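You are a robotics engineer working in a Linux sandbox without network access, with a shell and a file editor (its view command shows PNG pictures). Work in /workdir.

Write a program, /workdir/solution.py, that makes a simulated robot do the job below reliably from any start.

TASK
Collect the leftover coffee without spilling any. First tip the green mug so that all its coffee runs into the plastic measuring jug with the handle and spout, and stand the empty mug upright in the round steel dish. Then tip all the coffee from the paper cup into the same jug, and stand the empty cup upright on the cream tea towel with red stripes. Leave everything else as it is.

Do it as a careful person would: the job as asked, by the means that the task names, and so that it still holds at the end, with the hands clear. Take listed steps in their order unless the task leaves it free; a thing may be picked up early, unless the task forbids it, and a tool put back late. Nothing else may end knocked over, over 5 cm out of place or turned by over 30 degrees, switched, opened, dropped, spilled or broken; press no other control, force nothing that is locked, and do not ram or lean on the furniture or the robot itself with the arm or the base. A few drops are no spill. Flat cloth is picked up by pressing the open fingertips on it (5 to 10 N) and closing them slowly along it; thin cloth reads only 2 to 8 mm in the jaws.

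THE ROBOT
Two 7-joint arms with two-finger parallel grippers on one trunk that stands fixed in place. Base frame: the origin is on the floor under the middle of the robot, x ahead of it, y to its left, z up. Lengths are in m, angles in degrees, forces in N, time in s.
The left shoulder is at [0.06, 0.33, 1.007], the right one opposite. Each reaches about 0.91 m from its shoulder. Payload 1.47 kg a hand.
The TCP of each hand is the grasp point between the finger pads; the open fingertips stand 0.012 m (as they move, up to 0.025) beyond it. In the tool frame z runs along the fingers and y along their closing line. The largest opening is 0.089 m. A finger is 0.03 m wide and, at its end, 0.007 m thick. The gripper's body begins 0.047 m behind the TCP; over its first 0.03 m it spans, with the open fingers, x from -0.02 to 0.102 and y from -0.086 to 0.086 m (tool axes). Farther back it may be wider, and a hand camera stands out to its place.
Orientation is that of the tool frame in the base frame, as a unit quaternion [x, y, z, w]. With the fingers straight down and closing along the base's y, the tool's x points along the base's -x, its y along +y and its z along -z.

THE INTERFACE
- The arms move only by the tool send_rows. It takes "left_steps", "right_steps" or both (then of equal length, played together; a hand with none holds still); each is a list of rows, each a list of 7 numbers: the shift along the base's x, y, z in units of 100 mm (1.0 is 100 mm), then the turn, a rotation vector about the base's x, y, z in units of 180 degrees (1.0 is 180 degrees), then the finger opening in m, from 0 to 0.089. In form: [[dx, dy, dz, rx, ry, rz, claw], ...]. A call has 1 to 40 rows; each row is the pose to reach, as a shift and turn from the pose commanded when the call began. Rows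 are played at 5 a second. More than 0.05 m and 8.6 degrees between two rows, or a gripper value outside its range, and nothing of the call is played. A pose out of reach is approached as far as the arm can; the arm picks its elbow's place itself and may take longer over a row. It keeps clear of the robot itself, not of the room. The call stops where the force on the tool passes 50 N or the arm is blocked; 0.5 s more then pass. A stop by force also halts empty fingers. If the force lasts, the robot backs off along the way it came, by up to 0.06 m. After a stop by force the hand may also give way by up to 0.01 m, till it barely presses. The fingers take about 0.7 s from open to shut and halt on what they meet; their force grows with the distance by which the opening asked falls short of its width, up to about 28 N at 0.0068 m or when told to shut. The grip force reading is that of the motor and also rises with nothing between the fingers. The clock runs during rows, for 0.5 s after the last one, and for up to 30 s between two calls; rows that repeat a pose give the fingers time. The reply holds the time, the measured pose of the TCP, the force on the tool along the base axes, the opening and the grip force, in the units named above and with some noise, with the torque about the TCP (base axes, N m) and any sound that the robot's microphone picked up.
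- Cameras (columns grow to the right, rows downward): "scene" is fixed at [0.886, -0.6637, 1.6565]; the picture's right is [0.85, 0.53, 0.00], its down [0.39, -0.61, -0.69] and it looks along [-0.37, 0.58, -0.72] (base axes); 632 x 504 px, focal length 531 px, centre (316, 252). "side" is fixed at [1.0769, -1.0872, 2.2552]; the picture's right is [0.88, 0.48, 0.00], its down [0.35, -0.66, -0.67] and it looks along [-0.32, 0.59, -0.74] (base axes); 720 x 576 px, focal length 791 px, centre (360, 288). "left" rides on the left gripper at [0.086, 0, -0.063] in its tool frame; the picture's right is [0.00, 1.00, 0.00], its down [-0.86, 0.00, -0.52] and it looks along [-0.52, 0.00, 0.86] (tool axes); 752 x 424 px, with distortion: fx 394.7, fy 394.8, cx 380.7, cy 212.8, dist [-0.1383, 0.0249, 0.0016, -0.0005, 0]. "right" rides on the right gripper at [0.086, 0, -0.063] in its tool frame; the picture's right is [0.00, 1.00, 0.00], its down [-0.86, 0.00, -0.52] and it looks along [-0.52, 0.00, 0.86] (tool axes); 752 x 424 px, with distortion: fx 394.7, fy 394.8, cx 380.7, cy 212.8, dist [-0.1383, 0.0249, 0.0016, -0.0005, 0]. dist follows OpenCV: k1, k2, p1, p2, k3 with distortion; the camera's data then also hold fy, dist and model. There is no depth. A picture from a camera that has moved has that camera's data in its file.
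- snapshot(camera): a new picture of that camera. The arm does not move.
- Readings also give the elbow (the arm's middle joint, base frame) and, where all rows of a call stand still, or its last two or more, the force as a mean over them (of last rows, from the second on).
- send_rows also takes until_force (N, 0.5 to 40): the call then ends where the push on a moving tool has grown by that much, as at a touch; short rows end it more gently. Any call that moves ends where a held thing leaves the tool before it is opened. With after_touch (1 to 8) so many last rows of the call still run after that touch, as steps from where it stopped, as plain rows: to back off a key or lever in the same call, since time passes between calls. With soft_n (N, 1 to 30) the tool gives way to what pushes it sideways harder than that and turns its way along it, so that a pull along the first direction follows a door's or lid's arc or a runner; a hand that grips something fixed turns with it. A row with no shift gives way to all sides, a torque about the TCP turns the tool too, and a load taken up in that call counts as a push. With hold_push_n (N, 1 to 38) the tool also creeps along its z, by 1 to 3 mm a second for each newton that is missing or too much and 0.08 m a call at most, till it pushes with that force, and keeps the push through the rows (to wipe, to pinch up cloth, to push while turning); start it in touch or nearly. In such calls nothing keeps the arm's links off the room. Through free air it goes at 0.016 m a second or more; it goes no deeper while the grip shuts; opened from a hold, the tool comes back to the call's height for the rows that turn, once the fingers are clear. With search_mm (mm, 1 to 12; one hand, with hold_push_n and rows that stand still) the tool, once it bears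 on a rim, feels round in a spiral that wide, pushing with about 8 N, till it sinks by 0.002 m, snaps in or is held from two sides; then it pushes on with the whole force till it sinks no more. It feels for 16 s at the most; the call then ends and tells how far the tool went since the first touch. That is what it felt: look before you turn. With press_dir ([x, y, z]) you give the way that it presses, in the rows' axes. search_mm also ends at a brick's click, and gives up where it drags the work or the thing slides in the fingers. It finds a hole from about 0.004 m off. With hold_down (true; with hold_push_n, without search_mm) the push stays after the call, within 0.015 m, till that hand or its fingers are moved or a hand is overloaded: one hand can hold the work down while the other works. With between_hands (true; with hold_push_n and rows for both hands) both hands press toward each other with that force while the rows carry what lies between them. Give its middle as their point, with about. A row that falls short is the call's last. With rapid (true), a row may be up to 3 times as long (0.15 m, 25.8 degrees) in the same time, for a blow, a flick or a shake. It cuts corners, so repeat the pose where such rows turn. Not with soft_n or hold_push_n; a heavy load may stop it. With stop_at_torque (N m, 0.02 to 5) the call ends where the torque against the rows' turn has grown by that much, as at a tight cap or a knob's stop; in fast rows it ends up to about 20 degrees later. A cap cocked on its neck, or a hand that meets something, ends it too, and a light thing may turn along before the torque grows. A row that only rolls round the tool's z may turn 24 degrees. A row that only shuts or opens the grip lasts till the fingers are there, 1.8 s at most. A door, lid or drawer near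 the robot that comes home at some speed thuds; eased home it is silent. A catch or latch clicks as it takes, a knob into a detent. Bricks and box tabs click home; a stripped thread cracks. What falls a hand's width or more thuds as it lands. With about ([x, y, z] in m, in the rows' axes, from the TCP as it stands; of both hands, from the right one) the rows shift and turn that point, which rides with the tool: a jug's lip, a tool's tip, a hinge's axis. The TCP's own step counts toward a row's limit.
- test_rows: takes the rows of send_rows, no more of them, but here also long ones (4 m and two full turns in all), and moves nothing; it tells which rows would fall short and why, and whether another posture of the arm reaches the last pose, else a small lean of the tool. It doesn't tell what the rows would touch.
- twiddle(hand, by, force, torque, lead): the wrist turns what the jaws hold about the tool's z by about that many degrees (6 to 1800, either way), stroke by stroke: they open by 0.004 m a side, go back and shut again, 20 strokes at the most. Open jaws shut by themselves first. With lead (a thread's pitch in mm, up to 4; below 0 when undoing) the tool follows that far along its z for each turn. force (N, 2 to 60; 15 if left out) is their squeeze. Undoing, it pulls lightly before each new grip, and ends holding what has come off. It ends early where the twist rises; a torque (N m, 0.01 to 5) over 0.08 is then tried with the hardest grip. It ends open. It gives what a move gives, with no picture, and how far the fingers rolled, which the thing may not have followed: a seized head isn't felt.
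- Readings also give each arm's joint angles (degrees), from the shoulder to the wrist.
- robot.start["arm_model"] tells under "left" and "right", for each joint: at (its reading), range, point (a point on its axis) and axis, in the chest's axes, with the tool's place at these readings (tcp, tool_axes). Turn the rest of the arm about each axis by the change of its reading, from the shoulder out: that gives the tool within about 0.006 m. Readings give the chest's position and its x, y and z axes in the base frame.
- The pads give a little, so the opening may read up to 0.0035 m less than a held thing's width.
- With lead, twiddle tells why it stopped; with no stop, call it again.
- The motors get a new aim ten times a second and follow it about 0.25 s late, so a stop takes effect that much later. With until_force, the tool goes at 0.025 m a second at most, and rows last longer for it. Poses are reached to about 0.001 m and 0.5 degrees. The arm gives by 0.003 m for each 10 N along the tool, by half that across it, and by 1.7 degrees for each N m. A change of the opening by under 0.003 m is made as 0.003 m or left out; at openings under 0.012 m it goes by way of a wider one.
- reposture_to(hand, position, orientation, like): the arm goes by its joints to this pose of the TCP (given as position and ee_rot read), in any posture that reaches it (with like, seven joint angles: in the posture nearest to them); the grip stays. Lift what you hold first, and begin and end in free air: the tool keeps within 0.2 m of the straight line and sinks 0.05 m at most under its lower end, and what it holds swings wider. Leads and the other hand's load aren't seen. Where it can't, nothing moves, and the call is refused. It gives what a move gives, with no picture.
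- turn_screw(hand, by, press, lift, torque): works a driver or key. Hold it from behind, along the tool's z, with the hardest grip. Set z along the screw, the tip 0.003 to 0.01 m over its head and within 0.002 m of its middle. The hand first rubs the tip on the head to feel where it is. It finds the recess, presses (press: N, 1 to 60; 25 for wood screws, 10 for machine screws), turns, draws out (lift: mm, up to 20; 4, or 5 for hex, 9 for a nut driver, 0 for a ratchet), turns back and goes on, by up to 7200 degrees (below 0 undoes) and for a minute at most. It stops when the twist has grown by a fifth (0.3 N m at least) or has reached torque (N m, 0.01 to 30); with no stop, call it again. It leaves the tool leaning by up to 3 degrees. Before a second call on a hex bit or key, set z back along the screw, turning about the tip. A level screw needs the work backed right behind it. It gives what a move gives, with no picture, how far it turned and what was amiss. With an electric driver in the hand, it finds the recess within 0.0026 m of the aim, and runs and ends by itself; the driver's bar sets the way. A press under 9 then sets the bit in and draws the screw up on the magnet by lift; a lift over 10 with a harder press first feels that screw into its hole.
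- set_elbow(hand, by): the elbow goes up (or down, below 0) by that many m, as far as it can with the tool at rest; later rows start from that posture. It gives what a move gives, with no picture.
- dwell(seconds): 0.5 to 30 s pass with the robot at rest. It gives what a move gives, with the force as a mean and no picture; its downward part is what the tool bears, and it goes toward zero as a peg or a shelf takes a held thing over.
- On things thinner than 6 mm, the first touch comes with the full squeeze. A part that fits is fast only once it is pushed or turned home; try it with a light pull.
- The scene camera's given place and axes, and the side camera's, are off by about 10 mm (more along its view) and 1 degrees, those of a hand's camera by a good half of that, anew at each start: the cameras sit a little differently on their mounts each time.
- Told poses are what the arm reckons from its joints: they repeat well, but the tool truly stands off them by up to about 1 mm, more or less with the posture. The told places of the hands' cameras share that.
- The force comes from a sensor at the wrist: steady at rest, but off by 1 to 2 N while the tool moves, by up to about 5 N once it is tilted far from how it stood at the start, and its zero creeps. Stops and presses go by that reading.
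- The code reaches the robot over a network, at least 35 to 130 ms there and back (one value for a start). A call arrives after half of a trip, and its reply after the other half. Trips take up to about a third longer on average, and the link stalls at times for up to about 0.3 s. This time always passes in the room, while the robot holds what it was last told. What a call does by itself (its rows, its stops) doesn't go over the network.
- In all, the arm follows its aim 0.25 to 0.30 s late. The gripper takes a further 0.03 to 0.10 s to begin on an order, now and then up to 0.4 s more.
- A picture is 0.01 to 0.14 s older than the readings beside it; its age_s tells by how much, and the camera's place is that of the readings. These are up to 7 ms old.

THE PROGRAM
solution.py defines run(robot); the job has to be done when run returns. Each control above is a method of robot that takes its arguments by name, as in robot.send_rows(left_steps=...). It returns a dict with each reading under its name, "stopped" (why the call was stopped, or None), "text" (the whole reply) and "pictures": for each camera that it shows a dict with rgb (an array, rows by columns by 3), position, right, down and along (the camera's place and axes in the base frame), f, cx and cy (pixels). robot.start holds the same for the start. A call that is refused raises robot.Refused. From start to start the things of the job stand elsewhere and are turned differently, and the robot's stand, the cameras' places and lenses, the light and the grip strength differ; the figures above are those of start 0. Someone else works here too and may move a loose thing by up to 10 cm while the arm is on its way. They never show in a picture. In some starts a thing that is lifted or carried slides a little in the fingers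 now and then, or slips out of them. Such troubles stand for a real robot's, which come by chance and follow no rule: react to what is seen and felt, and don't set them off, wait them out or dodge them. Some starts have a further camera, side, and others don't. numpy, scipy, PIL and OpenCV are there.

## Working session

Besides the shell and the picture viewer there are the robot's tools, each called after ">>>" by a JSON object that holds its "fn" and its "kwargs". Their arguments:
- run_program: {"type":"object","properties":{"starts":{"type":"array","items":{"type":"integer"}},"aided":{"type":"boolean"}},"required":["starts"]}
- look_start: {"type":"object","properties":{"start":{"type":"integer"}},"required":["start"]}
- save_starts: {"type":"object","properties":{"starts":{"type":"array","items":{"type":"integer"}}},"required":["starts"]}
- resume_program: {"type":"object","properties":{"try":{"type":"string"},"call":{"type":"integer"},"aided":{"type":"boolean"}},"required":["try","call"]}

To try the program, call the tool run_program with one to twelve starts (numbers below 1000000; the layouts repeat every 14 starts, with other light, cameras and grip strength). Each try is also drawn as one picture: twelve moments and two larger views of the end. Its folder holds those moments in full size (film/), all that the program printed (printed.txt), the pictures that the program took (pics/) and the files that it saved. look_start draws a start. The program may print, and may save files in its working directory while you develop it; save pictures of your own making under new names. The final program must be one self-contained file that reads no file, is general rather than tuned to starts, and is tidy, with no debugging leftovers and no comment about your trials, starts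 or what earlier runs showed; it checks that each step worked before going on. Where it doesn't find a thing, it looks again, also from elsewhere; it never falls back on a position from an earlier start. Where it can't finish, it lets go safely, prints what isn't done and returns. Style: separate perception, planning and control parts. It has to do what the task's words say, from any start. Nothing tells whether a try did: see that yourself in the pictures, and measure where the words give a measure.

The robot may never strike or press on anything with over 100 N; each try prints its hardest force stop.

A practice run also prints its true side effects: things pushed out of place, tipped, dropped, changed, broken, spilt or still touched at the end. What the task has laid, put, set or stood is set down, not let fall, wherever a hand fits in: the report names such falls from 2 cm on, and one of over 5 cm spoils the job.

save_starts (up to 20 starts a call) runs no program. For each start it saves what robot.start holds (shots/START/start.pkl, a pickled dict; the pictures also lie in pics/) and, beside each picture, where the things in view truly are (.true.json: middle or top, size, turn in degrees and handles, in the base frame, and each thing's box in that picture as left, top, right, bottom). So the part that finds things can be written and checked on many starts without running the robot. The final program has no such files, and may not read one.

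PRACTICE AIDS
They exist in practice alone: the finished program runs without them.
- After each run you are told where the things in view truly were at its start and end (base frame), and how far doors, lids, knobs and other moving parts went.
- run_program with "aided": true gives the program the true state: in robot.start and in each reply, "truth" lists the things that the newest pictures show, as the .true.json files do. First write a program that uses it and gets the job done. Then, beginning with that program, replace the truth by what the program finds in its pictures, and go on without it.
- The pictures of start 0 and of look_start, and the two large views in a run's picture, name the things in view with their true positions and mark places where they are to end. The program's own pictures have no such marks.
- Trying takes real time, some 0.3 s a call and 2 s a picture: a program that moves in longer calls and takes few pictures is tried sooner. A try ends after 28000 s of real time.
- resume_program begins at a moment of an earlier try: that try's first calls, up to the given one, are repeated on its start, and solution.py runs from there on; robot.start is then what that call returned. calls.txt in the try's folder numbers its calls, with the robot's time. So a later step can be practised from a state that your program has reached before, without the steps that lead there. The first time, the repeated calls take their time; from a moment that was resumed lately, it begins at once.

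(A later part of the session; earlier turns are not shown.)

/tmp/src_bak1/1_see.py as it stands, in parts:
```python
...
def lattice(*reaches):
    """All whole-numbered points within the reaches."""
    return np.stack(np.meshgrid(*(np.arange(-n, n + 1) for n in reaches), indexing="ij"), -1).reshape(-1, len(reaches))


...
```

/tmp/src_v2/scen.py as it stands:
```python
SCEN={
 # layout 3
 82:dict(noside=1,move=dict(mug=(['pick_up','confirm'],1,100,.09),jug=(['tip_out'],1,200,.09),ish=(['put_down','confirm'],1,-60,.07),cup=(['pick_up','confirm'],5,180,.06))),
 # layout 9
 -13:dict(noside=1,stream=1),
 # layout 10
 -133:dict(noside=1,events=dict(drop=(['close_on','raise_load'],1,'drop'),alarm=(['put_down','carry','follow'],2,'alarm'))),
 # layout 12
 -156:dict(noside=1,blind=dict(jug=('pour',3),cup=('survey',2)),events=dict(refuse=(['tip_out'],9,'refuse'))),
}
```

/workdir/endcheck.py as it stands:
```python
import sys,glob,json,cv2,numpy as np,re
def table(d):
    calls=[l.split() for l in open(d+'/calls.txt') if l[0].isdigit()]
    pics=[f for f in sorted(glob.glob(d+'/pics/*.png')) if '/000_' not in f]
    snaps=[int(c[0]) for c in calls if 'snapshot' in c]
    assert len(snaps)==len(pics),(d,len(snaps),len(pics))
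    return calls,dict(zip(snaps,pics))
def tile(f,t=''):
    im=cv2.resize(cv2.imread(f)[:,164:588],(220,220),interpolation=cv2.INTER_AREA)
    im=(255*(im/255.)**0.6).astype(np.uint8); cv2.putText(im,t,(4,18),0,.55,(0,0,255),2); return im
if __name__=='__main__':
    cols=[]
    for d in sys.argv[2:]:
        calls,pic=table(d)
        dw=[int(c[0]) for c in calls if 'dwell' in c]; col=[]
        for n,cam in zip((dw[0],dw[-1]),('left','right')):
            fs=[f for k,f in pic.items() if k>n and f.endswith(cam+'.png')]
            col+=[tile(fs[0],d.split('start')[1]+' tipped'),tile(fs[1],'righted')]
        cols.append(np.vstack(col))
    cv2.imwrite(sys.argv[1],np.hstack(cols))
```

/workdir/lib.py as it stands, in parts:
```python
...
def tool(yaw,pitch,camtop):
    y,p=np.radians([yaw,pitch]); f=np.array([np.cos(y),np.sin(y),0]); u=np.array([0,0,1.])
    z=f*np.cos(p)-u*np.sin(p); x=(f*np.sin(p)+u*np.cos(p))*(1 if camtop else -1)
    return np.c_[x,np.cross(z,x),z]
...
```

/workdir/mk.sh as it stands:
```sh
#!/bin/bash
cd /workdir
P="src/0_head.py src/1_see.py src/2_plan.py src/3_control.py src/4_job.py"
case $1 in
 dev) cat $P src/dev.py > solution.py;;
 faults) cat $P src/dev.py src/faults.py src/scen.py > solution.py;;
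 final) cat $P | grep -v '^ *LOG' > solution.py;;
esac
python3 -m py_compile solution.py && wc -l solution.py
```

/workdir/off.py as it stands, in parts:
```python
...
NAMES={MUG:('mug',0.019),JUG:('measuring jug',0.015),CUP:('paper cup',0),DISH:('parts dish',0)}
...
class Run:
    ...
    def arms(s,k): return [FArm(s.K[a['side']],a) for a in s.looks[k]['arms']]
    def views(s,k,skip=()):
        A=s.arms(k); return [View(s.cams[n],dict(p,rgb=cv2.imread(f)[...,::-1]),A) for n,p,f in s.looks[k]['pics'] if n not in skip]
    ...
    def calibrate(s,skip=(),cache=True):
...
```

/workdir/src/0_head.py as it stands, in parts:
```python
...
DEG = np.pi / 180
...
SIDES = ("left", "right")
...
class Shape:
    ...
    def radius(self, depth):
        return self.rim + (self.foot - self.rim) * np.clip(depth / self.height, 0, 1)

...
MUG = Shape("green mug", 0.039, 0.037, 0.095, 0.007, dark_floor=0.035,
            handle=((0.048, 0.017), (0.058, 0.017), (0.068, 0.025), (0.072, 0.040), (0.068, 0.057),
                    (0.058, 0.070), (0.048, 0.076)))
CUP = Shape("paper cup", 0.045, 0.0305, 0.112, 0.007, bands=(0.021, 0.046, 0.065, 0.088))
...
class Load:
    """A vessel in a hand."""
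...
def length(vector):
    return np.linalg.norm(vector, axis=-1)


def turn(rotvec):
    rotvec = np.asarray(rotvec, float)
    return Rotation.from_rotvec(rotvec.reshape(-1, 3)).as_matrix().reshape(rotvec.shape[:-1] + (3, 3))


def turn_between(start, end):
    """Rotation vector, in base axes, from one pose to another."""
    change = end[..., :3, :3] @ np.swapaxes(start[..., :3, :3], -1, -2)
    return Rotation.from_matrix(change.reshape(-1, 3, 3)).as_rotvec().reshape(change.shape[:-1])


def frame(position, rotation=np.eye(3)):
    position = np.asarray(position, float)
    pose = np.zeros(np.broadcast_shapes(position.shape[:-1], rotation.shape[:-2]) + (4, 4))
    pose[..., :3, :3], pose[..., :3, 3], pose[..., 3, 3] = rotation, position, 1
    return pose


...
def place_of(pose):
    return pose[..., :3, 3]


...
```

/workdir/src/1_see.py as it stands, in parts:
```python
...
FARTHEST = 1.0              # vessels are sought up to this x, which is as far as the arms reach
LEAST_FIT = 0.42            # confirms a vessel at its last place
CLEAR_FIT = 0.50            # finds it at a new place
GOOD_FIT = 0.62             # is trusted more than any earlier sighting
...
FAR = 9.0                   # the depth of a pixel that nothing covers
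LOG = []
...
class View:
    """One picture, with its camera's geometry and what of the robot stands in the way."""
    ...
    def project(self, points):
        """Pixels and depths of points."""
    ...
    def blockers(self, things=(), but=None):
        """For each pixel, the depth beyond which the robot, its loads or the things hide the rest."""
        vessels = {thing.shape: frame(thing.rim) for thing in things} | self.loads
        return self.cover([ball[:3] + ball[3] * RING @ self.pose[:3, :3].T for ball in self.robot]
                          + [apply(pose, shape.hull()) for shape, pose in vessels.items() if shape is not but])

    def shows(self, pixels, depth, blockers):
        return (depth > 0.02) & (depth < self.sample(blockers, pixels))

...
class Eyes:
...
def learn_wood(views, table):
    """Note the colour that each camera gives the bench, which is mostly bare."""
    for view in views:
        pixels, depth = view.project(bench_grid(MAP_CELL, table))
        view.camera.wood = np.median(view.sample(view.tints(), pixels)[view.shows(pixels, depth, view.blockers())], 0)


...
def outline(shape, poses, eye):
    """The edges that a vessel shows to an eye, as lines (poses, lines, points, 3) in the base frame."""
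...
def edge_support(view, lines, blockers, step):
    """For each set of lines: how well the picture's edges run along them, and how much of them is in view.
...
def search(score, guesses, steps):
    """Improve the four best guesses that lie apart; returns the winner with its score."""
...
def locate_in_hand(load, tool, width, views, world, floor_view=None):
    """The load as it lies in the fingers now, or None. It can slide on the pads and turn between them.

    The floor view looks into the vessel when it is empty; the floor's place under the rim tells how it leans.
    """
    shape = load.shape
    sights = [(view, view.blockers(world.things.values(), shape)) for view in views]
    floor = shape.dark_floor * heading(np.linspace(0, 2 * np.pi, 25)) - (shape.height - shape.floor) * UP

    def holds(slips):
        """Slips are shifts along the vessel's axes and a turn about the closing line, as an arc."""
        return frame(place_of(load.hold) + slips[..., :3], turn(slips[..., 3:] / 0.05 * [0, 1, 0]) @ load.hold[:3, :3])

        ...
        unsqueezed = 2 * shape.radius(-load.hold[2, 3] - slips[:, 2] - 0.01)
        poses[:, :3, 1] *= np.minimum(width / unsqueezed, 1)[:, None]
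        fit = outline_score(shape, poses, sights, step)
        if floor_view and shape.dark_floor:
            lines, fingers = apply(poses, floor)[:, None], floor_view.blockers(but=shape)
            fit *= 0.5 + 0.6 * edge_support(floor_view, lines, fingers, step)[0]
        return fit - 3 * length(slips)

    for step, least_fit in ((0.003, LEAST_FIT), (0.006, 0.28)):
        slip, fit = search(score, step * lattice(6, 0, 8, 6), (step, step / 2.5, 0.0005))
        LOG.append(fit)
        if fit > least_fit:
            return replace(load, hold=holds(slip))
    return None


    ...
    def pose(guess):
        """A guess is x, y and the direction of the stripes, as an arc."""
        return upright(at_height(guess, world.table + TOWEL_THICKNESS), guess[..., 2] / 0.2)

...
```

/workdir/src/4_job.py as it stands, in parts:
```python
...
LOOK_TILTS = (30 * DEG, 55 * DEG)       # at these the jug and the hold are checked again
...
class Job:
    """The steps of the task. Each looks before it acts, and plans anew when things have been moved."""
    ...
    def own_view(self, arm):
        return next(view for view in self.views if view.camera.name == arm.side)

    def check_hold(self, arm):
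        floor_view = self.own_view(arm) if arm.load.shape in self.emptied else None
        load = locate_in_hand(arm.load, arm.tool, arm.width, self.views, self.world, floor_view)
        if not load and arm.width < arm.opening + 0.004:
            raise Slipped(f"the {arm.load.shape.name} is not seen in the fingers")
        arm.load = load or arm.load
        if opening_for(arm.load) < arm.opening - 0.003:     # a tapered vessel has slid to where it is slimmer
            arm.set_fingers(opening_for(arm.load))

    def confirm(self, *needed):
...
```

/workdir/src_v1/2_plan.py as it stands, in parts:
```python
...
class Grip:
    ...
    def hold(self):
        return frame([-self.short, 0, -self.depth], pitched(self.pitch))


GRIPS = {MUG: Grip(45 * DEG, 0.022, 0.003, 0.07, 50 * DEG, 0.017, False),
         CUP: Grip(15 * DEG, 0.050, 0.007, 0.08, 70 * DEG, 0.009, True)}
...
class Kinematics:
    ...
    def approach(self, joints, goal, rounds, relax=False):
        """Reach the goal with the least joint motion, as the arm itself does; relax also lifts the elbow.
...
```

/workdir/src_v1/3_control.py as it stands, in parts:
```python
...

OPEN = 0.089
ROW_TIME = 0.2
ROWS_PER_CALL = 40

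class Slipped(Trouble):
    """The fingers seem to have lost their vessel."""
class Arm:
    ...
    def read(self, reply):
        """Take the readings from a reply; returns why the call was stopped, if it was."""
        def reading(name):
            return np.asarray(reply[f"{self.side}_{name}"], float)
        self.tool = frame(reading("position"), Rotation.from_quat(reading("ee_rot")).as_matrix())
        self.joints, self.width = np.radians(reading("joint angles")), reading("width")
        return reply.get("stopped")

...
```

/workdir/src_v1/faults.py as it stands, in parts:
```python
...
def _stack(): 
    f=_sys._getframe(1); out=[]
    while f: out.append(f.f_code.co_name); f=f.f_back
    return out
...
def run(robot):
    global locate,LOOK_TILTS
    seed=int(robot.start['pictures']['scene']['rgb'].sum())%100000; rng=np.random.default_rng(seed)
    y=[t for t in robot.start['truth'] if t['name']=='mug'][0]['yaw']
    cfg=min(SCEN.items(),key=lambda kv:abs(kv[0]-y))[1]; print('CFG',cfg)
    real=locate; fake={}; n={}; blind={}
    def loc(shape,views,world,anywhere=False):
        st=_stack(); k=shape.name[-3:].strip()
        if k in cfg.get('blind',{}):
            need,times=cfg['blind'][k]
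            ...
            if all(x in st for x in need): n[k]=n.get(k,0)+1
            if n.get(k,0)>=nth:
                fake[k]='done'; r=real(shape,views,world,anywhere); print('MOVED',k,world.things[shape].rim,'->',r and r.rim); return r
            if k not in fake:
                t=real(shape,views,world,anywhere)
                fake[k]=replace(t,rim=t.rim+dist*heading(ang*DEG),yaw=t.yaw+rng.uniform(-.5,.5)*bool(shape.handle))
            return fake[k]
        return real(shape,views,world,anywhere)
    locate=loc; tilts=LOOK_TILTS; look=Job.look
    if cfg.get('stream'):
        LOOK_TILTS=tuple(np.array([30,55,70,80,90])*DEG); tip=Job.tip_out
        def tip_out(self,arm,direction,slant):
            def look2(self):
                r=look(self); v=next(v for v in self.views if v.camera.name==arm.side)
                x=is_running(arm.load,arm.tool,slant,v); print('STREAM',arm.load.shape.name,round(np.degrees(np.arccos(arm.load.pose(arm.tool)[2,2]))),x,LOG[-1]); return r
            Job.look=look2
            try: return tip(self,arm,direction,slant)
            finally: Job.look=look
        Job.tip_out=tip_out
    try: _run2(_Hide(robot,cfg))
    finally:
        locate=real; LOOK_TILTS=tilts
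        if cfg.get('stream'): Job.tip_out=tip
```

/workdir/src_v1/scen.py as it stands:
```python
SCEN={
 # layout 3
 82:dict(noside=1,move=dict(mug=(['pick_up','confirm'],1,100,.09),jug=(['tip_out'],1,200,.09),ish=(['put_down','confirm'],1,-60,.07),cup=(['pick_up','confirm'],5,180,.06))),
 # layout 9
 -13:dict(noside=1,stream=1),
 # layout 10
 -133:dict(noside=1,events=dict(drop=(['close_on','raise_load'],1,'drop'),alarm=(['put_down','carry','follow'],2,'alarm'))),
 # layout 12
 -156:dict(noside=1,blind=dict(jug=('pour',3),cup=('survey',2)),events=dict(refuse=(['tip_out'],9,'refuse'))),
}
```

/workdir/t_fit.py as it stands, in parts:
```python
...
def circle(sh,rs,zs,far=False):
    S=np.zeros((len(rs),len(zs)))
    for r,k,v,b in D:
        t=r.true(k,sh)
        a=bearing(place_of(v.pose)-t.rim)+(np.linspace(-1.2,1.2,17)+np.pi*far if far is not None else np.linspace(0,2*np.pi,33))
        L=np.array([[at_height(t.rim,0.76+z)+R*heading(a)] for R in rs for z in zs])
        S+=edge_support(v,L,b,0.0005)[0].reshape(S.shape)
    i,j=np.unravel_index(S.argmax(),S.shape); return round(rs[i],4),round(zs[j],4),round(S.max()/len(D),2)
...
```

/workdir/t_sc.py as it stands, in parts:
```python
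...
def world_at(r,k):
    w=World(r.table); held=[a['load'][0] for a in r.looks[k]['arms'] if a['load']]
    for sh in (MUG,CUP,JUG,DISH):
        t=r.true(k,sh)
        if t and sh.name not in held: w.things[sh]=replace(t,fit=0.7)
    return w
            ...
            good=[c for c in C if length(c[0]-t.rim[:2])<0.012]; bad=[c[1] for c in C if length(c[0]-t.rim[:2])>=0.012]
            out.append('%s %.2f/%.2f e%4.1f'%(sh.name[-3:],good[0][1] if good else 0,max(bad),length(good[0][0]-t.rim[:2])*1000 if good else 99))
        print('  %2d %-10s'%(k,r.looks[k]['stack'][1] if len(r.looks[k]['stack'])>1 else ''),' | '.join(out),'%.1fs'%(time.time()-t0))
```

```bash
cd /workdir && grep -E "right \[|HELD" runs/021_start81234/trace.txt | sed -E 's/\[[-0-9. e]+\] \[[-0-9, ]+\]//' | cut -c1-200 | tail -34; python3 - <<'E'
import pickle,glob,numpy as np
for d in sorted(glob.glob('runs/*/log.pkl')):
    L=pickle.load(open(d,'rb')); F={}; last={}
    for e in L:
        for s in ('left','right'):
            if s+'_gripper_force' in e: last[s]=e[s+'_gripper_force']
        if e.get('call')=='snapshot' and 'arms' in e:
            for a in e['arms']: F.setdefault(a['load'][0] if a['load'] else 'none',[]).append(last[a['side']])
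    print(d,{k:(round(min(v),1),round(max(v),1)) for k,v in F.items()}, [k for k in L[-1] if 'force' in k])
E
```

```text
      fits 84 65 79 63 | jug e0 y-1 f65 | cup e2 f79 | ish e3 f63 | HELD slip(-0,1,-9|2) | err(-2,1,0|1)
      fits 79 69 80 68 | jug e2 y-1 f69 | cup e3 f80 | ish e2 f68 | HELD slip(1,1,-11|4) | err(-2,0,1|-1)
      fits 77 70 80 63 | jug e2 y-1 f70 | cup e3 f80 | ish e3 f63 | HELD slip(0,1,-12|4) | err(-2,0,1|-1)
98 t 147.8 pick_up/swing right [0.4687, -0.5098, 1.0185] [-55, 18, 2, 107, 58, 106, -134] F [0.6, 1.0, 0.4] w 0.0889 0.0  
103 t 156.8 pick_up/feel right [0.4692, -0.5084, 0.8417] [-53, 38, 2, 108, 55, 94, -150] F [0.3, 0.9, 0.3] w 0.0889 0.0  
108 t 161.8 pick_up/feel right [0.495, -0.4361, 0.8213] [-48, 36, 6, 116, 61, 85, -153] F [0.4, 0.8, 0.3] w 0.0889 0.1  
113 t 164.5 pick_up/close_on/set_fingers right [0.4951, -0.4371, 0.8225] [-48, 36, 6, 116, 61, 85, -153] F [-0.5, -0.2, 3.0] w 0.0704 5.5  
114 t 166.3 pick_up/close_on/move right [0.4952, -0.4356, 0.8336] [-48, 34, 6, 117, 61, 85, -152] F [0.2, 0.8, -0.7] w 0.07 5.2  
      fits 66 71 56 72 | jug e1 y2 f71 | ish e2 f63 | mug e6 y0 f72 | HELD slip(1,-2,-0|-0) | err(-3,-1,0|1)
119 t 171.5 pick_up/close_on/raise_load/move right [0.4956, -0.4354, 0.9966] [-49, 14, 6, 117, 62, 96, -136] F [0.2, 0.8, -0.9] w 0.07 5.5  
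      fits 66 70 62 65 | jug e1 y2 f70 | ish e4 f62 | mug e7 y0 f65 | HELD slip(1,-2,-1|-0) | err(-2,-2,-0|-1)
124 t 180.9 pour/carry right [0.4727, -0.1598, 0.9969] [-29, 10, 22, 124, 65, 90, -135] F [-0.4, 0.6, -0.3] w 0.07 5.2  
      fits 56 70 60 70 | jug e1 y2 f70 | ish e4 f62 | mug e6 y0 f70 | HELD slip(2,-0,-2|0) | err(-2,-0,-1|-0)
129 t 183.3 pour/tip_out/move right [0.4752, -0.1602, 0.9978] [-29, 10, 22, 123, 64, 90, -135] F [-0.1, 0.7, -0.1] w 0.07 4.9  
130 t 187.1 pour/tip_out right [0.4603, -0.17, 0.9908] [-26, 11, 21, 117, 53, 92, -102] F [0.0, 0.4, 0.1] w 0.0704 5.0  
      fits 61 69 57 72 | jug e1 y2 f69 | ish e4 f62 | mug e6 y0 f72 | HELD slip(2,-1,-2|0) | err(-1,-1,-1|-1)
135 t 191.8 pour/tip_out right [0.4579, -0.1704, 0.9826] [-22, 18, 20, 109, 45, 98, -78] F [-0.4, 0.5, 0.1] w 0.07 5.1  
      fits 61 72 57 72 | jug e1 y2 f72 | ish e4 f62 | mug e6 y0 f72 | HELD slip(4,-1,-1|-1) | err(-1,-1,-1|1)
140 t 194.4 pour/tip_out/move right [0.4588, -0.1724, 0.9836] [-23, 18, 20, 109, 45, 98, -77] F [-0.4, 0.3, 0.0] w 0.07 4.8  
141 t 200.7 pour/tip_out right [0.493, -0.1524, 0.9835] [-12, 44, 17, 76, 41, 120, -18] F [-0.2, 0.2, 0.8] w 0.07 4.2  
142 t 203.7 pour/tip_out/has_run_dry/rest right [0.4932, -0.1527, 0.9834] [-12, 44, 17, 76, 41, 120, -18] F [-0.2, 0.1, 0.8] w 0.07 4.8  
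      fits 65 60 56 72 18 | jug e1 y2 f72 | ish e4 f62 | mug e6 y0 f72 | HELD slip(4,-1,-1|-1) | err(-1,-1,-0|0)
147 t 212.0 pour/tip_out right [0.4745, -0.1628, 0.9968] [-29, 10, 21, 123, 64, 90, -135] F [0.0, 0.5, 0.4] w 0.07 4.4  
      fits 105 | jug e1 y2 f72 | ish e4 f62 | mug e6 y0 f72 | HELD slip(4,-1,-1|-1) | err(-1,-1,-1|-1)
      fits 55 70 60 70 | jug e1 y2 f70 | ish e4 f62 | mug e6 y0 f70 | HELD slip(3,-0,-0|-1) | err(-2,0,-1|-1)
152 t 218.9 put_down/carry right [0.7079, -0.0203, 0.9961] [-8, 48, 26, 73, 64, 66, -113] F [-0.1, 0.7, 0.1] w 0.07 4.5  
      fits 51 67 56 74 | jug e1 y2 f67 | ish e4 f62 | mug e4 y0 f74 | HELD slip(3,-3,-1|-1) | err(-1,-3,-2|0)
157 t 223.7 put_down/move right [0.7058, -0.0216, 0.8693] [-8, 59, 26, 73, 64, 63, -124] F [0.0, 0.6, 0.4] w 0.07 4.2  
      fits 40 39 64 60 64 | jug e1 y2 f64 | ish e4 f62 | mug e6 y0 f64 | HELD slip(4,-2,-1|0) | err(-0,-2,-2|1)
162 t 227.3 put_down/touch_down/move right [0.7063, -0.023, 0.8547] [-8, 61, 26, 72, 64, 62, -124] F [0.3, 0.6, 0.4] w 0.07 4.3  
163 t 231.8 put_down/touch_down/feel right [0.7074, -0.023, 0.8232] [-6, 65, 25, 69, 62, 62, -125] F [-0.1, 0.4, 2.2] w 0.07 4.4 stopped in row 18 (right hand): the force on the tool changed by as mu 
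168 t 235.9 put_down/stand_clear/release/set_fingers right [0.7072, -0.023, 0.8225] [-6, 65, 25, 69, 62, 62, -126] F [0.1, 0.8, 0.6] w 0.0884 0.1  
169 t 238.9 put_down/stand_clear/withdraw/move right [0.7075, -0.0998, 0.8437] [-14, 61, 24, 72, 60, 69, -126] F [0.2, 1.0, 0.4] w 0.0884 0.1  
170 t 241.9 put_down/stand_clear/withdraw/move right [0.7074, -0.0996, 1.0195] [-16, 45, 26, 73, 60, 74, -111] F [0.2, 0.7, 0.1] w 0.0884 0.0  
runs/005_start0/log.pkl {'none': (0.0, 0.2), 'green mug': (27.4, 28.5), 'paper cup': (5.0, 5.7)} []
runs/006_start1/log.pkl {'none': (0.0, 0.3), 'green mug': (26.6, 27.3), 'paper cup': (3.8, 5.8)} []
runs/006_start2/log.pkl {'none': (0.0, 0.2), 'green mug': (27.6, 28.2), 'paper cup': (5.9, 6.9)} []
runs/006_start4/log.pkl {'none': (0.0, 0.2), 'green mug': (27.5, 28.1), 'paper cup': (3.0, 5.5)} []
runs/006_start5/log.pkl {'none': (0.0, 0.2), 'green mug': (25.4, 26.3), 'paper cup': (5.3, 5.9)} []
runs/006_start6/log.pkl {'none': (0.0, 0.2), 'green mug': (27.5, 28.4), 'paper cup': (5.0, 5.6)} []
runs/006_start7/log.pkl {'none': (0.0, 0.2), 'green mug': (27.5, 28.0), 'paper cup': (4.7, 5.8)} []
runs/008_start10/log.pkl {'none': (0.0, 0.1), 'green mug': (25.6, 26.3), 'paper cup': (3.4, 8.7)} []
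runs/008_start12/log.pkl {'none': (0.0, 0.3), 'green mug': (27.5, 28.6), 'paper cup': (4.1, 5.2)} []
runs/008_start13/log.pkl {'none': (0.0, 0.2), 'green mug': (27.3, 28.2), 'paper cup': (5.3, 6.2)} []
runs/008_start18/log.pkl {'none': (0.0, 0.2), 'green mug': (27.5, 28.4), 'paper cup': (2.9, 5.3)} []
runs/008_start3/log.pkl {'none': (0.0, 0.1), 'green mug': (27.6, 28.1), 'paper cup': (4.2, 5.0)} []
runs/008_start9/log.pkl {'none': (0.0, 0.2), 'green mug': (27.3, 28.4), 'paper cup': (4.6, 5.7)} []
runs/009_start101/log.pkl {'none': (0.0, 0.2), 'green mug': (27.4, 28.1), 'paper cup': (4.8, 6.0)} []
runs/009_start102/log.pkl {'none': (0.0, 0.2), 'green mug': (27.4, 28.2), 'paper cup': (3.9, 5.6)} []
runs/009_start103/log.pkl {'none': (0.0, 0.2), 'green mug': (27.5, 28.1), 'paper cup': (4.8, 5.5)} []
runs/009_start104/log.pkl {'none': (0.0, 0.2), 'green mug': (27.6, 28.5), 'paper cup': (3.4, 6.6)} []
runs/009_start105/log.pkl {'none': (0.0, 0.2), 'green mug': (27.2, 28.5), 'paper cup': (4.7, 5.9)} []
runs/009_start106/log.pkl {'none': (0.0, 0.2), 'green mug': (27.6, 28.3), 'paper cup': (5.0, 5.8)} []
runs/009_start107/log.pkl {'none': (0.0, 0.2), 'green mug': (27.6, 28.1), 'paper cup': (5.6, 6.9)} []
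runs/009_start108/log.pkl {'none': (0.0, 0.2), 'green mug': (27.1, 28.2), 'paper cup': (4.0, 5.3)} []
runs/010_start143/log.pkl {'none': (0.0, 0.2), 'green mug': (27.5, 28.5), 'paper cup': (4.7, 6.1)} []
runs/010_start149/log.pkl {'none': (0.0, 0.2), 'green mug': (27.3, 28.3), 'paper cup': (4.5, 5.6)} []
runs/010_start150/log.pkl {'none': (0.0, 0.2), 'green mug': (0.0, 28.2), 'paper cup': (3.7, 5.1)} []
runs/010_start152/log.pkl {'none': (0.0, 0.2), 'green mug': (27.6, 28.4), 'paper cup': (4.1, 5.7)} ['left_force', 'left_gripper_force', 'right_force', 'right_gripper_force']
runs/021_start81234/log.pkl {'none': (0.0, 0.2), 'green mug': (27.6, 28.2), 'paper cup': (4.2, 5.5)} []
```

```bash
cd /workdir && grep -A3 "^163 " runs/021_start81234/trace.txt | cut -c1-170; cat > t_pv.py <<'E'
from t_sc import *
r=Run(sys.argv[1]); r.calibrate()
ks=[k for k in range(3,len(r.looks)) if any(a['load'] and a['load'][0]=='paper cup' for a in r.looks[k]['arms'])]
tiles=[]
for k in ks:
    a=[a for a in r.arms(k) if a.load][0]; V=r.views(k); w=world_at(r,k); L=a.load; sh=L.shape
    P=L.pose(a.tool)[None].copy(); P[:,:3,1]*=min(a.width/(2*sh.radius(-L.hold[2,3]-0.01)),1)
    out=[]
    for v in V:
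        b=v.blockers(w.things.values(),sh); lines=outline(sh,P,place_of(v.pose))
        f,s=edge_support(v,lines,b,0.0005)[:,0]; out.append('%s %.2f/%.2f'%(v.camera.name,f,s))
        if k in ks[-2:]:
            im=v.rgb[...,::-1].copy(); im[b<FAR]=(im[b<FAR]*0.6+[100,0,0]).astype(np.uint8)
            px,d=v.project(lines[0]); sh_=v.shows(px,d,b); c=px.reshape(-1,2).mean(0); R=np.abs(px.reshape(-1,2)-c).max()*1.3; s_=180/R
            im=cv2.warpAffine(im,np.array([[s_,0,180-c[0]*s_],[0,s_,180-c[1]*s_]]),(360,360))
            for p,q in zip(((px-c)*s_+180).reshape(-1,2),sh_.ravel()): cv2.circle(im,tuple(map(int,p)),2,(0,255,0) if q else (0,0,255),-1)
            tiles.append(im)
    print(k,r.looks[k]['n'],r.looks[k]['stack'][1:3],' | '.join(out))
cv2.imwrite('v/pv.png',np.vstack([np.hstack(tiles[:4]),np.hstack(tiles[4:])]))
E
sed -i 's/^        print(.    pairs.*$//' off.py; python3 t_pv.py runs/021_start81234
```

```text
163 t 231.8 put_down/touch_down/feel right [0.7074, -0.023, 0.8232] [-6, 65, 25, 69, 62, 62, -125] F [-0.1, 0.4, 2.2] w 0.07 4.4 stopped in row 18 (right hand): the force
      fits 37 37 66 57 72 | jug e1 y2 f66 | ish e4 f62 | mug e6 y0 f72 | cup e2 f42
168 t 235.9 put_down/stand_clear/release/set_fingers right [0.7072, -0.023, 0.8225] [-6, 65, 25, 69, 62, 62, -126] F [0.1, 0.8, 0.6] w 0.0884 0.1  
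169 t 238.9 put_down/stand_clear/withdraw/move right [0.7075, -0.0998, 0.8437] [-14, 61, 24, 72, 60, 69, -126] F [0.2, 1.0, 0.4] w 0.0884 0.1  
runs/021_start81234 z 0.837 0.7546 0.7590 t 2.3 13.5 scene [-8.3 -0.5 -9.9 -0.4 -0.6  0.4] right [ 1.5  3.  -1.1 -0.1 -0.2  0.3] left [  1.    3.1 -14.6   0.4  -0.    0.2] side [ 5.1  3.1 -1.8  0.  -0.  -0.4]
21 115 ['pick_up', 'close_on'] scene 0.60/0.88 | right 0.33/0.71 | left 0.53/0.98 | side 0.33/0.62
22 120 ['pour', 'find'] scene 0.66/0.87 | right 0.55/0.70 | left 0.67/1.00 | side 0.38/0.63
23 125 ['pour', 'tip_out'] scene 0.32/0.59 | right 0.47/0.71 | left 0.57/1.00 | side 0.20/0.48
24 131 ['pour', 'tip_out'] scene 0.24/0.50 | right 0.51/0.71 | left 0.86/1.00 | side 0.17/0.43
25 136 ['pour', 'tip_out'] scene 0.10/0.47 | right 0.31/0.71 | left 0.71/1.00 | side 0.16/0.27
26 143 ['pour', 'tip_out'] scene 0.37/0.52 | right 0.41/0.48 | left 0.68/0.92 | side 0.22/0.38
27 148 ['put_down', 'find'] scene 0.32/0.61 | right 0.35/0.55 | left 0.71/1.00 | side 0.22/0.49
28 153 ['put_down', 'confirm'] scene 0.22/0.59 | right 0.27/0.54 | left 0.48/1.00 | side 0.18/0.51
29 158 ['put_down', 'confirm'] scene 0.28/0.59 | right 0.23/0.51 | left 0.28/0.57 | side 0.15/0.53
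30 164 ['put_down', 'touch_down'] scene 0.30/0.59 | right 0.22/0.56 | left 0.09/0.33 | side 0.15/0.56
```

View /workdir/v/pv.png

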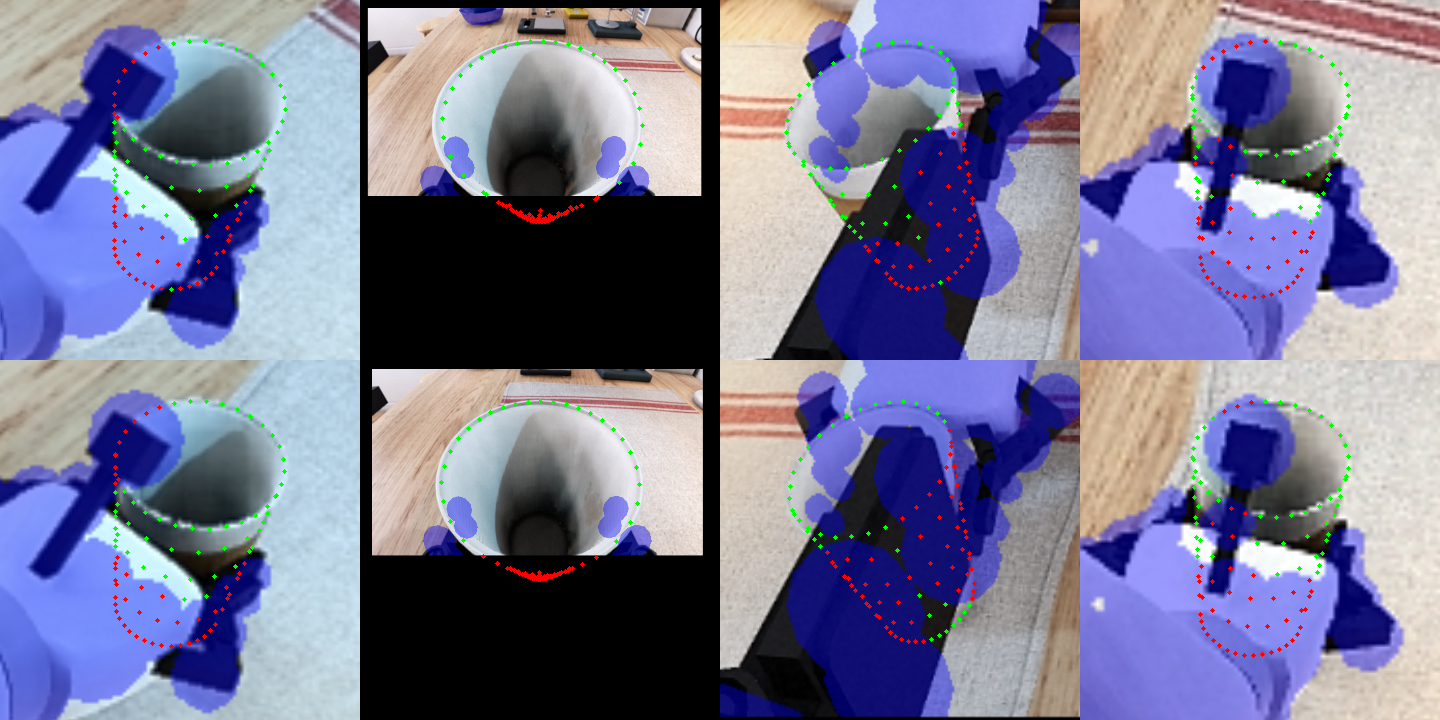

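```bash
cd /workdir && cat > t_pv2.py <<'E'
from t_sc import *
from endcheck import table
r=Run('runs/021_start81234'); r.calibrate()
calls,pic=table('runs/020_start81234')
L=None
for k,n in ((27,147),(28,152),(29,157),(30,163),(30,168)):
    A=r.arms(k); a=A[1]; V=[]; pics={}
    for j in range(4):
        f=pic[n+j]; p=json.load(open(f[:-4]+'.json')); name=f.split('_')[-1][:-4]
        old=[q for nn,q,_ in r.looks[k]['pics'] if nn==name][0]
        pics[name]=dict(old,**{x:p[x] for x in('position','right','down','along')},rgb=cv2.imread(f)[...,::-1])
        if name=='right':
            T=lambda p: frame(p['position'],Rotation.from_matrix(np.array([p['right'],p['down'],p['along']]).T).as_matrix())
            a.tool=T(p)@np.linalg.inv(T(old))@a.tool; a.joints=a.K.approach(a.joints[None],a.tool[None],10)[0][0]
    L=L or a.load; a.load=L
    V=[View(r.cams[nm],p,A) for nm,p in pics.items()]; w=world_at(r,k)
    LOG.clear(); L2=locate_in_hand(L,a.tool,a.width,V,w,V[1]); L=L2 or L; g0=GRIPS[CUP].hold()
    print(n,np.array(LOG),'slip',(place_of(g0)-place_of(L.hold))*1000,turn_between(g0,L.hold)[1]/DEG,'foot z',L.pose(a.tool)[2,3]-CUP.height, place_of(a.tool))
E
python3 t_pv2.py
```

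```text
147 [0.55] slip [ 3.9  -1.7   0.77] -1.660060017528264 foot z 0.9344843111242825 [ 0.47 -0.16  1.  ]
152 [0.53] slip [ 5.1  -2.9   0.27] -1.660060017528264 foot z 0.9331163636835901 [ 0.71 -0.02  0.99]
157 [0.39 0.37] slip [ 5.3  -0.5   0.07] 1.319313118140099 foot z 0.8069007074352048 [ 0.71 -0.02  0.87]
163 [0.4 0.4] slip [ 5.3  -1.    0.57] 1.319313118140099 foot z 0.7618082645420884 [ 0.71 -0.03  0.82]
168 [0.4 0.4] slip [ 5.3  -1.    0.57] 1.319313118140099 foot z 0.7613987901926087 [ 0.71 -0.03  0.82]
```

```bash
cd /workdir && cat > t_pv3.py <<'E'
from t_sc import *
from endcheck import table
r=Run('runs/021_start81234')
calls,pic=table('runs/020_start81234')
T=lambda p: frame(p['position'],Rotation.from_matrix(np.array([p['right'],p['down'],p['along']]).T).as_matrix())
snaps=sorted(pic); firsts=snaps[::4]
print(len(firsts),len(r.looks)-1)
def get(k,n,L=None):
    A=r.arms(k); pics={}
    for j in range(4):
        f=pic[n+j] if n else 'runs/020_start81234/pics/000_%s.png'%('scene','right','left','side')[j]
        p=json.load(open(f[:-4]+'.json')); name=f.split('_')[-1][:-4]
        old=[q for nn,q,_ in r.looks[k]['pics'] if nn==name][0]
        pics[name]=dict(old,**{x:p[x] for x in('position','right','down','along')},rgb=cv2.imread(f)[...,::-1])
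        if name in SIDES:
            a=A[SIDES.index(name)]; a.tool=T(p)@np.linalg.inv(T(old))@a.tool; a.joints=a.K.approach(a.joints[None],a.tool[None],10)[0][0]
    if L: A[1].load=L
    return A,[View(r.cams[nm],p,A) for nm,p in pics.items()]
A,V=get(0,0); z=calibrate(V,min(a.tool[2,3] for a in A)-.4,.25); learn_wood(V,z)
V=get(0,0)[1]+get(1,firsts[0])[1]+get(2,firsts[1])[1]; r.table=calibrate(V,z,.06)
print(r.table,' '.join('%s %s'%(n,np.r_[c.correction[:3]*1000,c.correction[3:]/DEG].round(1)) for n,c in r.cams.items()))
L=r.arms(21)[1].load
for k,n in ((21,115),(22,120),(23,125),(24,131),(25,136),(26,142),(27,147),(28,152),(29,157),(30,163),(30,168)):
    A,V=get(k,n,L); a=A[1]; w=world_at(r,k)
    LOG.clear(); L2=locate_in_hand(L,a.tool,a.width,V,w); L=L2 or L; g0=GRIPS[CUP].hold()
    print(n,np.array(LOG),'slip',(place_of(g0)-place_of(L.hold))*1000,round(turn_between(g0,L.hold)[1]/DEG,1),'foot z %.4f'%(L.pose(a.tool)[2,3]-CUP.height), place_of(a.tool))
E
python3 t_pv3.py
```

```text
33 32
0.7588729317897366 scene [-8.5  0.4 -9.7 -0.4 -0.6  0.5] right [ 1.5  3.3 -1.  -0.1 -0.2  0.3] left [  0.9   3.4 -14.3   0.4  -0.    0.3] side [ 3.8  3.8 -1.2  0.   0.  -0.4]
115 [0.67] slip [ 1.2  -2.2   0.17] -0.3 foot z 0.7704 [ 0.49 -0.44  0.83]
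120 [0.68] slip [ 1.7  -2.2   0.17] 0.3 foot z 0.9336 [ 0.5  -0.44  1.  ]
125 [0.56] slip [ 3.5  -1.   -0.33] -1.1 foot z 0.9323 [ 0.47 -0.16  0.99]
131 [0.58] slip [ 3.5  -1.5   0.17] -1.7 foot z 0.9180 [ 0.46 -0.17  0.99]
136 [0.63] slip [ 4.   -1.5  -0.33] -1.1 foot z 0.8962 [ 0.46 -0.17  0.98]
142 [0.64] slip [ 3.5  -1.5   0.17] -1.1 foot z 0.8476 [ 0.49 -0.15  0.98]
147 [0.55] slip [ 4.7  -1.5   0.17] -1.1 foot z 0.9340 [ 0.47 -0.16  1.  ]
152 [0.53] slip [ 5.2  -2.2   0.67] -2.2 foot z 0.9334 [ 0.71 -0.02  0.99]
157 [0.37 0.34] slip [ 6.6  -0.3  -1.93] 3.0 foot z 0.8053 [ 0.71 -0.02  0.87]
163 [0.38 0.36] slip [ 6.1  -0.8  -0.93] 2.5 foot z 0.7606 [ 0.71 -0.03  0.82]
168 [0.39 0.39] slip [ 5.1  -0.8   0.07] 1.3 foot z 0.7609 [ 0.71 -0.03  0.82]
```

```bash
cd /workdir && sed '/^L=r.arms(21)/,$d' t_pv3.py > t_pv4.py && cat >> t_pv4.py <<'E'
rng=np.random.default_rng(0); L0=r.arms(29)[1].load; g0=GRIPS[CUP].hold()
for k,n in ((29,157),(30,163),(30,168)):
    A,V=get(k,n,L0); a=A[1]; w=world_at(r,k); out=[]
    for i in range(14):
        L=replace(L0,hold=frame(place_of(L0.hold)+rng.normal(0,.0015,3),turn(np.array([0,rng.normal(0,2*DEG),0]))@L0.hold[:3,:3]))
        LOG.clear(); L2=locate_in_hand(L,a.tool,a.width,V,w)
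        out.append('%s%s'%('/'.join('%d'%(f*100) for f in LOG), '(%.0f)'%(length(place_of(L2.hold-L0.hold))*1000) if L2 else '(none)'))
    print(n,' '.join(out))
E
python3 t_pv4.py
```

```text
33 32
0.7588729317897366 scene [-8.5  0.4 -9.7 -0.4 -0.6  0.5] right [ 1.5  3.3 -1.  -0.1 -0.2  0.3] left [  0.9   3.4 -14.3   0.4  -0.    0.3] side [ 3.8  3.8 -1.2  0.   0.  -0.4]
157 36/36(1) 37/35(3) 37/35(2) 37/34(5) 37/36(4) 36/37(3) 36/37(3) 36/37(3) 37/35(3) 37/36(4) 36/34(4) 36/33(3) 36/32(5) 37/36(1)
163 37/31(5) 37/37(3) 37/22(none) 38/22(none) 37/37(3) 36/33(4) 37/37(2) 38/31(5) 33/32(5) 38/34(5) 38/37(3) 37/26(none) 38/21(none) 37/29(6)
168 38/35(3) 37/31(5) 37/37(3) 38/38(3) 38/39(3) 31/35(3) 35/23(none) 38/23(none) 38/38(2) 37/33(5) 38/32(5) 37/37(4) 38/37(3) 37/33(4)
```

```bash
cd /workdir && cp -r src src_v2 && python3 - <<'E'
import re
def sub(f,a,b):
    s=open(f).read(); assert s.count(a)==1,(f,a,s.count(a)); open(f,'w').write(s.replace(a,b))
sub('src/1_see.py','''    for step, least_fit in ((0.003, LEAST_FIT), (0.006, 0.28)):
        slip, fit = search(score, step * lattice(6, 0, 8, 6), (step, step / 2.5, 0.0005))
        LOG.append(fit)
        if fit > least_fit:
            return replace(load, hold=holds(slip))
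    return None
''','''    def best_slip(step):
        return search(score, step * lattice(6, 0, 8, 6), (step, step / 2.5, 0.0005))

    slip, fit = best_slip(0.003)
    if fit < LEAST_FIT:         # it may have slid farther
        slip, fit = max((slip, fit), best_slip(0.006), key=lambda result: result[1])
    LOG.append(fit)
    return replace(load, hold=holds(slip)) if fit > FAINT_FIT else None
''')
sub('src/1_see.py','''LEAST_FIT = 0.42            # confirms a vessel at its last place
''','''FAINT_FIT = 0.28            # confirms a vessel in the fingers, which hide much of it
LEAST_FIT = 0.42            # confirms a vessel at its last place
''')
sub('src/3_control.py','''OPEN = 0.089
''','''OPEN = 0.089
LEAST_GRIP = 1.5            # N; resting fingers that stand apart read less when nothing is between them
''')
sub('src/3_control.py','''        self.joints, self.width = np.radians(reading("joint angles")), reading("width")
''','''        self.joints = np.radians(reading("joint angles"))
        self.width, self.grip_force = reading("width"), reading("gripper_force")
''')
sub('src/4_job.py','''        if not load and arm.width < arm.opening + 0.004:
            raise Slipped(f"the {arm.load.shape.name} is not seen in the fingers")
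''','''        if not load and arm.grip_force < LEAST_GRIP:
            raise Slipped(f"the {arm.load.shape.name} is neither seen nor felt in the fingers")
''')
E
python3 t_pv4.py
cat > t_fp2.py <<'E'
from t_sc import *
F={}
for d in sorted(glob.glob('runs/009*'))[:6]:
    r=Run(d); r.calibrate()
    for side,sh,wd in ((0,MUG,0.061),(1,CUP,0.069)):
        ks=[k for k in range(1,len(r.looks)) if not r.arms(k)[side].load and NAMES[sh][0] in r.looks[k]['truth'] and not r.arms(k)[1-side].load]
        for k in ks[::2]:
            A=r.arms(k); a=A[side]; w=world_at(r,k)
            if sh not in w.things or length(w.things[sh].rim-place_of(a.tool))<0.1: continue
            del w.things[sh]; a.load=L=Load(sh,GRIPS[sh].hold(),0.)
            V=[View(r.cams[n],dict(p,rgb=cv2.imread(f)[...,::-1]),A) for n,p,f in r.looks[k]['pics']]
            LOG.clear(); locate_in_hand(L,a.tool,wd,V,w); F.setdefault(sh.name,[]).append(LOG[-1])
for k in F: print('empty hand,',k,len(F[k]),np.sort(F[k])[[0,len(F[k])//2,-4,-3,-2,-1]])
E
timeout 500 python3 t_fp2.py
```

```text
33 32
0.7588729317897366 scene [-8.5  0.4 -9.7 -0.4 -0.6  0.5] right [ 1.5  3.3 -1.  -0.1 -0.2  0.3] left [  0.9   3.4 -14.3   0.4  -0.    0.3] side [ 3.8  3.8 -1.2  0.   0.  -0.4]
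157 36(3) 37(3) 37(3) 37(3) 37(2) 37(3) 37(3) 37(3) 37(2) 37(4) 36(1) 36(3) 36(3) 37(2)
163 37(3) 37(3) 37(3) 38(3) 37(3) 36(3) 37(2) 38(3) 33(2) 38(3) 38(3) 37(3) 38(3) 37(3)
168 38(3) 37(3) 37(3) 38(3) 39(3) 35(3) 35(3) 38(3) 38(3) 37(3) 38(3) 37(3) 38(2) 37(3)
empty hand, green mug 30 [0.1  0.19 0.24 0.24 0.25 0.27]
empty hand, paper cup 30 [0.09 0.13 0.19 0.2  0.2  0.23]
```

```bash
cd /workdir && python3 - <<'E'
def sub(f,a,b):
    s=open(f).read(); assert s.count(a)==1,(f,a,s.count(a)); open(f,'w').write(s.replace(a,b))
sub('src/1_see.py','''    return replace(load, hold=holds(slip)) if fit > FAINT_FIT else None
''','''    return replace(load, hold=holds(slip)), fit
''')
sub('src/1_see.py','''    """The load as it lies in the fingers now, or None. It can slide on the pads and turn between them.
''','''    """The load as it lies in the fingers now, and how well that fits. It can slide on the pads and turn between them.
''')
sub('src/1_see.py','''FAINT_FIT = 0.28            # confirms a vessel in the fingers, which hide much of it
''','''FAINT_FIT = 0.28            # places a vessel that the fingers are known to hold
''')
sub('src/4_job.py','''    def check_hold(self, arm):
        floor_view = self.own_view(arm) if arm.load.shape in self.emptied else None
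        load = locate_in_hand(arm.load, arm.tool, arm.width, self.views, self.world, floor_view)
        if not load and arm.grip_force < LEAST_GRIP:
            raise Slipped(f"the {arm.load.shape.name} is neither seen nor felt in the fingers")
        arm.load = load or arm.load
''','''    def check_hold(self, arm):
        """Note how the load lies in the fingers. It is lost if it is neither clearly seen nor felt there."""
        floor_view = self.own_view(arm) if arm.load.shape in self.emptied else None
        load, fit = locate_in_hand(arm.load, arm.tool, arm.width, self.views, self.world, floor_view)
        if fit < LEAST_FIT and arm.grip_force < LEAST_GRIP:
            raise Slipped(f"the {arm.load.shape.name} is neither seen nor felt in the fingers")
        if fit > FAINT_FIT:
            arm.load = load
''')
E
diff -r src_v2 src; tail -5 runs/017_start70008/printed.txt runs/018_start70008/printed.txt runs/019_start70008/printed.txt | cut -c1-260; awk 'length>120' src/[0-4]*.py
```

```text
diff -r src_v2/1_see.py src/1_see.py
7a8
> FAINT_FIT = 0.28            # places a vessel that the fingers are known to hold
348c349
<     """The load as it lies in the fingers now, or None. It can slide on the pads and turn between them.
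---
>     """The load as it lies in the fingers now, and how well that fits. It can slide on the pads and turn between them.
370,375c371,378
<     for step, least_fit in ((0.003, LEAST_FIT), (0.006, 0.28)):
<         slip, fit = search(score, step * lattice(6, 0, 8, 6), (step, step / 2.5, 0.0005))
<         LOG.append(fit)
<         if fit > least_fit:
<             return replace(load, hold=holds(slip))
<     return None
---
>     def best_slip(step):
>         return search(score, step * lattice(6, 0, 8, 6), (step, step / 2.5, 0.0005))
> 
>     slip, fit = best_slip(0.003)
>     if fit < LEAST_FIT:         # it may have slid farther
>         slip, fit = max((slip, fit), best_slip(0.006), key=lambda result: result[1])
>     LOG.append(fit)
>     return replace(load, hold=holds(slip)), fit
diff -r src_v2/3_control.py src/3_control.py
5a6
> LEAST_GRIP = 1.5            # N; resting fingers that stand apart read less when nothing is between them
28c29,30
<         self.joints, self.width = np.radians(reading("joint angles")), reading("width")
---
>         self.joints = np.radians(reading("joint angles"))
>         self.width, self.grip_force = reading("width"), reading("gripper_force")
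diff -r src_v2/4_job.py src/4_job.py
101a102
>         """Note how the load lies in the fingers. It is lost if it is neither clearly seen nor felt there."""
103,106c104,108
<         load = locate_in_hand(arm.load, arm.tool, arm.width, self.views, self.world, floor_view)
<         if not load and arm.width < arm.opening + 0.004:
<             raise Slipped(f"the {arm.load.shape.name} is not seen in the fingers")
<         arm.load = load or arm.load
---
>         load, fit = locate_in_hand(arm.load, arm.tool, arm.width, self.views, self.world, floor_view)
>         if fit < LEAST_FIT and arm.grip_force < LEAST_GRIP:
>             raise Slipped(f"the {arm.load.shape.name} is neither seen nor felt in the fingers")
>         if fit > FAINT_FIT:
>             arm.load = loadtail: option used in invalid context -- 5
```

```bash
cd /workdir && python3 - <<'E'
s=open('src/faults.py').read()
s=s.replace("global locate,LOOK_TILTS","global locate,LOOK_TILTS,locate_in_hand")
s=s.replace("    locate=loc; tilts=LOOK_TILTS; look=Job.look\n","""    locate=loc; tilts=LOOK_TILTS; look=Job.look; real_hand=locate_in_hand
    def hand(load,*a):
        l,f=real_hand(load,*a)
        return (l,0.1) if cfg.get('handblind') and load.shape is CUP and 'close_on' not in _stack() else (l,f)
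    locate_in_hand=hand
""")
s=s.replace("locate=real; LOOK_TILTS=tilts","locate=real; LOOK_TILTS=tilts; locate_in_hand=real_hand")
open('src/faults.py','w').write(s)
open('src/scen.py','w').write('''SCEN={
 -13:dict(noside=1,events=dict(drop=(['close_on','raise_load'],2,'drop'))),
 -133:dict(noside=1,events=dict(drop=(['close_on','raise_load'],1,'drop'))),
 -156:dict(noside=1,handblind=1,events=dict(alarm=(['put_down','carry','follow'],2,'alarm'))),
}
''')
E
./mk.sh faults; for f in runs/01[789]_start70008/printed.txt; do tail -n 4 $f | cut -c1-260; echo; done
```

```text
1650 solution.py
left joints allow a turn about the tool's z of [290.0, -50.0]
chest position [-0.0001, 0.0, 1.0071]
chest axes [[1.0, 0.0, 0.0], [0.0, 1.0, 0.0], [0.0, 0.0, 1.0]]
stopped in row 11 (left hand) the held thing left the tool; the commanded pose is now the measured one

78.5 [0.5031, 0.2033, 0.8951] w 0.0792 21.1 F [1.1, -0.6, -3.3] T [0.08, 0.13, 0.15] [ -9.  -9. -28.] 0 -129.0 None
79.8 [0.5025, 0.2037, 0.9071] w 0.0792 21.2 F [1.1, -0.2, -3.5] T [0.04, 0.13, 0.14] [ -9.  -9. -28.] 0 -129.0 None
81.1 [0.5028, 0.2039, 0.9191] w 0.0792 21.2 F [1.1, 0.1, -3.2] T [-0.02, 0.15, 0.13] [ -9.  -9. -28.] 0 -129.0 None
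82.6 [0.5032, 0.2033, 0.9313] w 0.06 0.1 F [1.1, -0.2, -0.1] T [0.09, 0.11, 0.13] [  99.    4. -124.] 89 -75.0 stopped in row 2 (left hand): the held thing left the tool; the commanded pose is now the measured one

z 0.877 w 0.0784 [-18.   4. -11.] 0 -128.0
z 0.888 w 0.0784 [-19.   3. -10.] 0 -128.0
z 0.901 w 0.0784 [-19.   3. -11.] 0 -128.0
z 0.913 w 0.0608 [  -6.   -6. -102.] 6 -126.0
```

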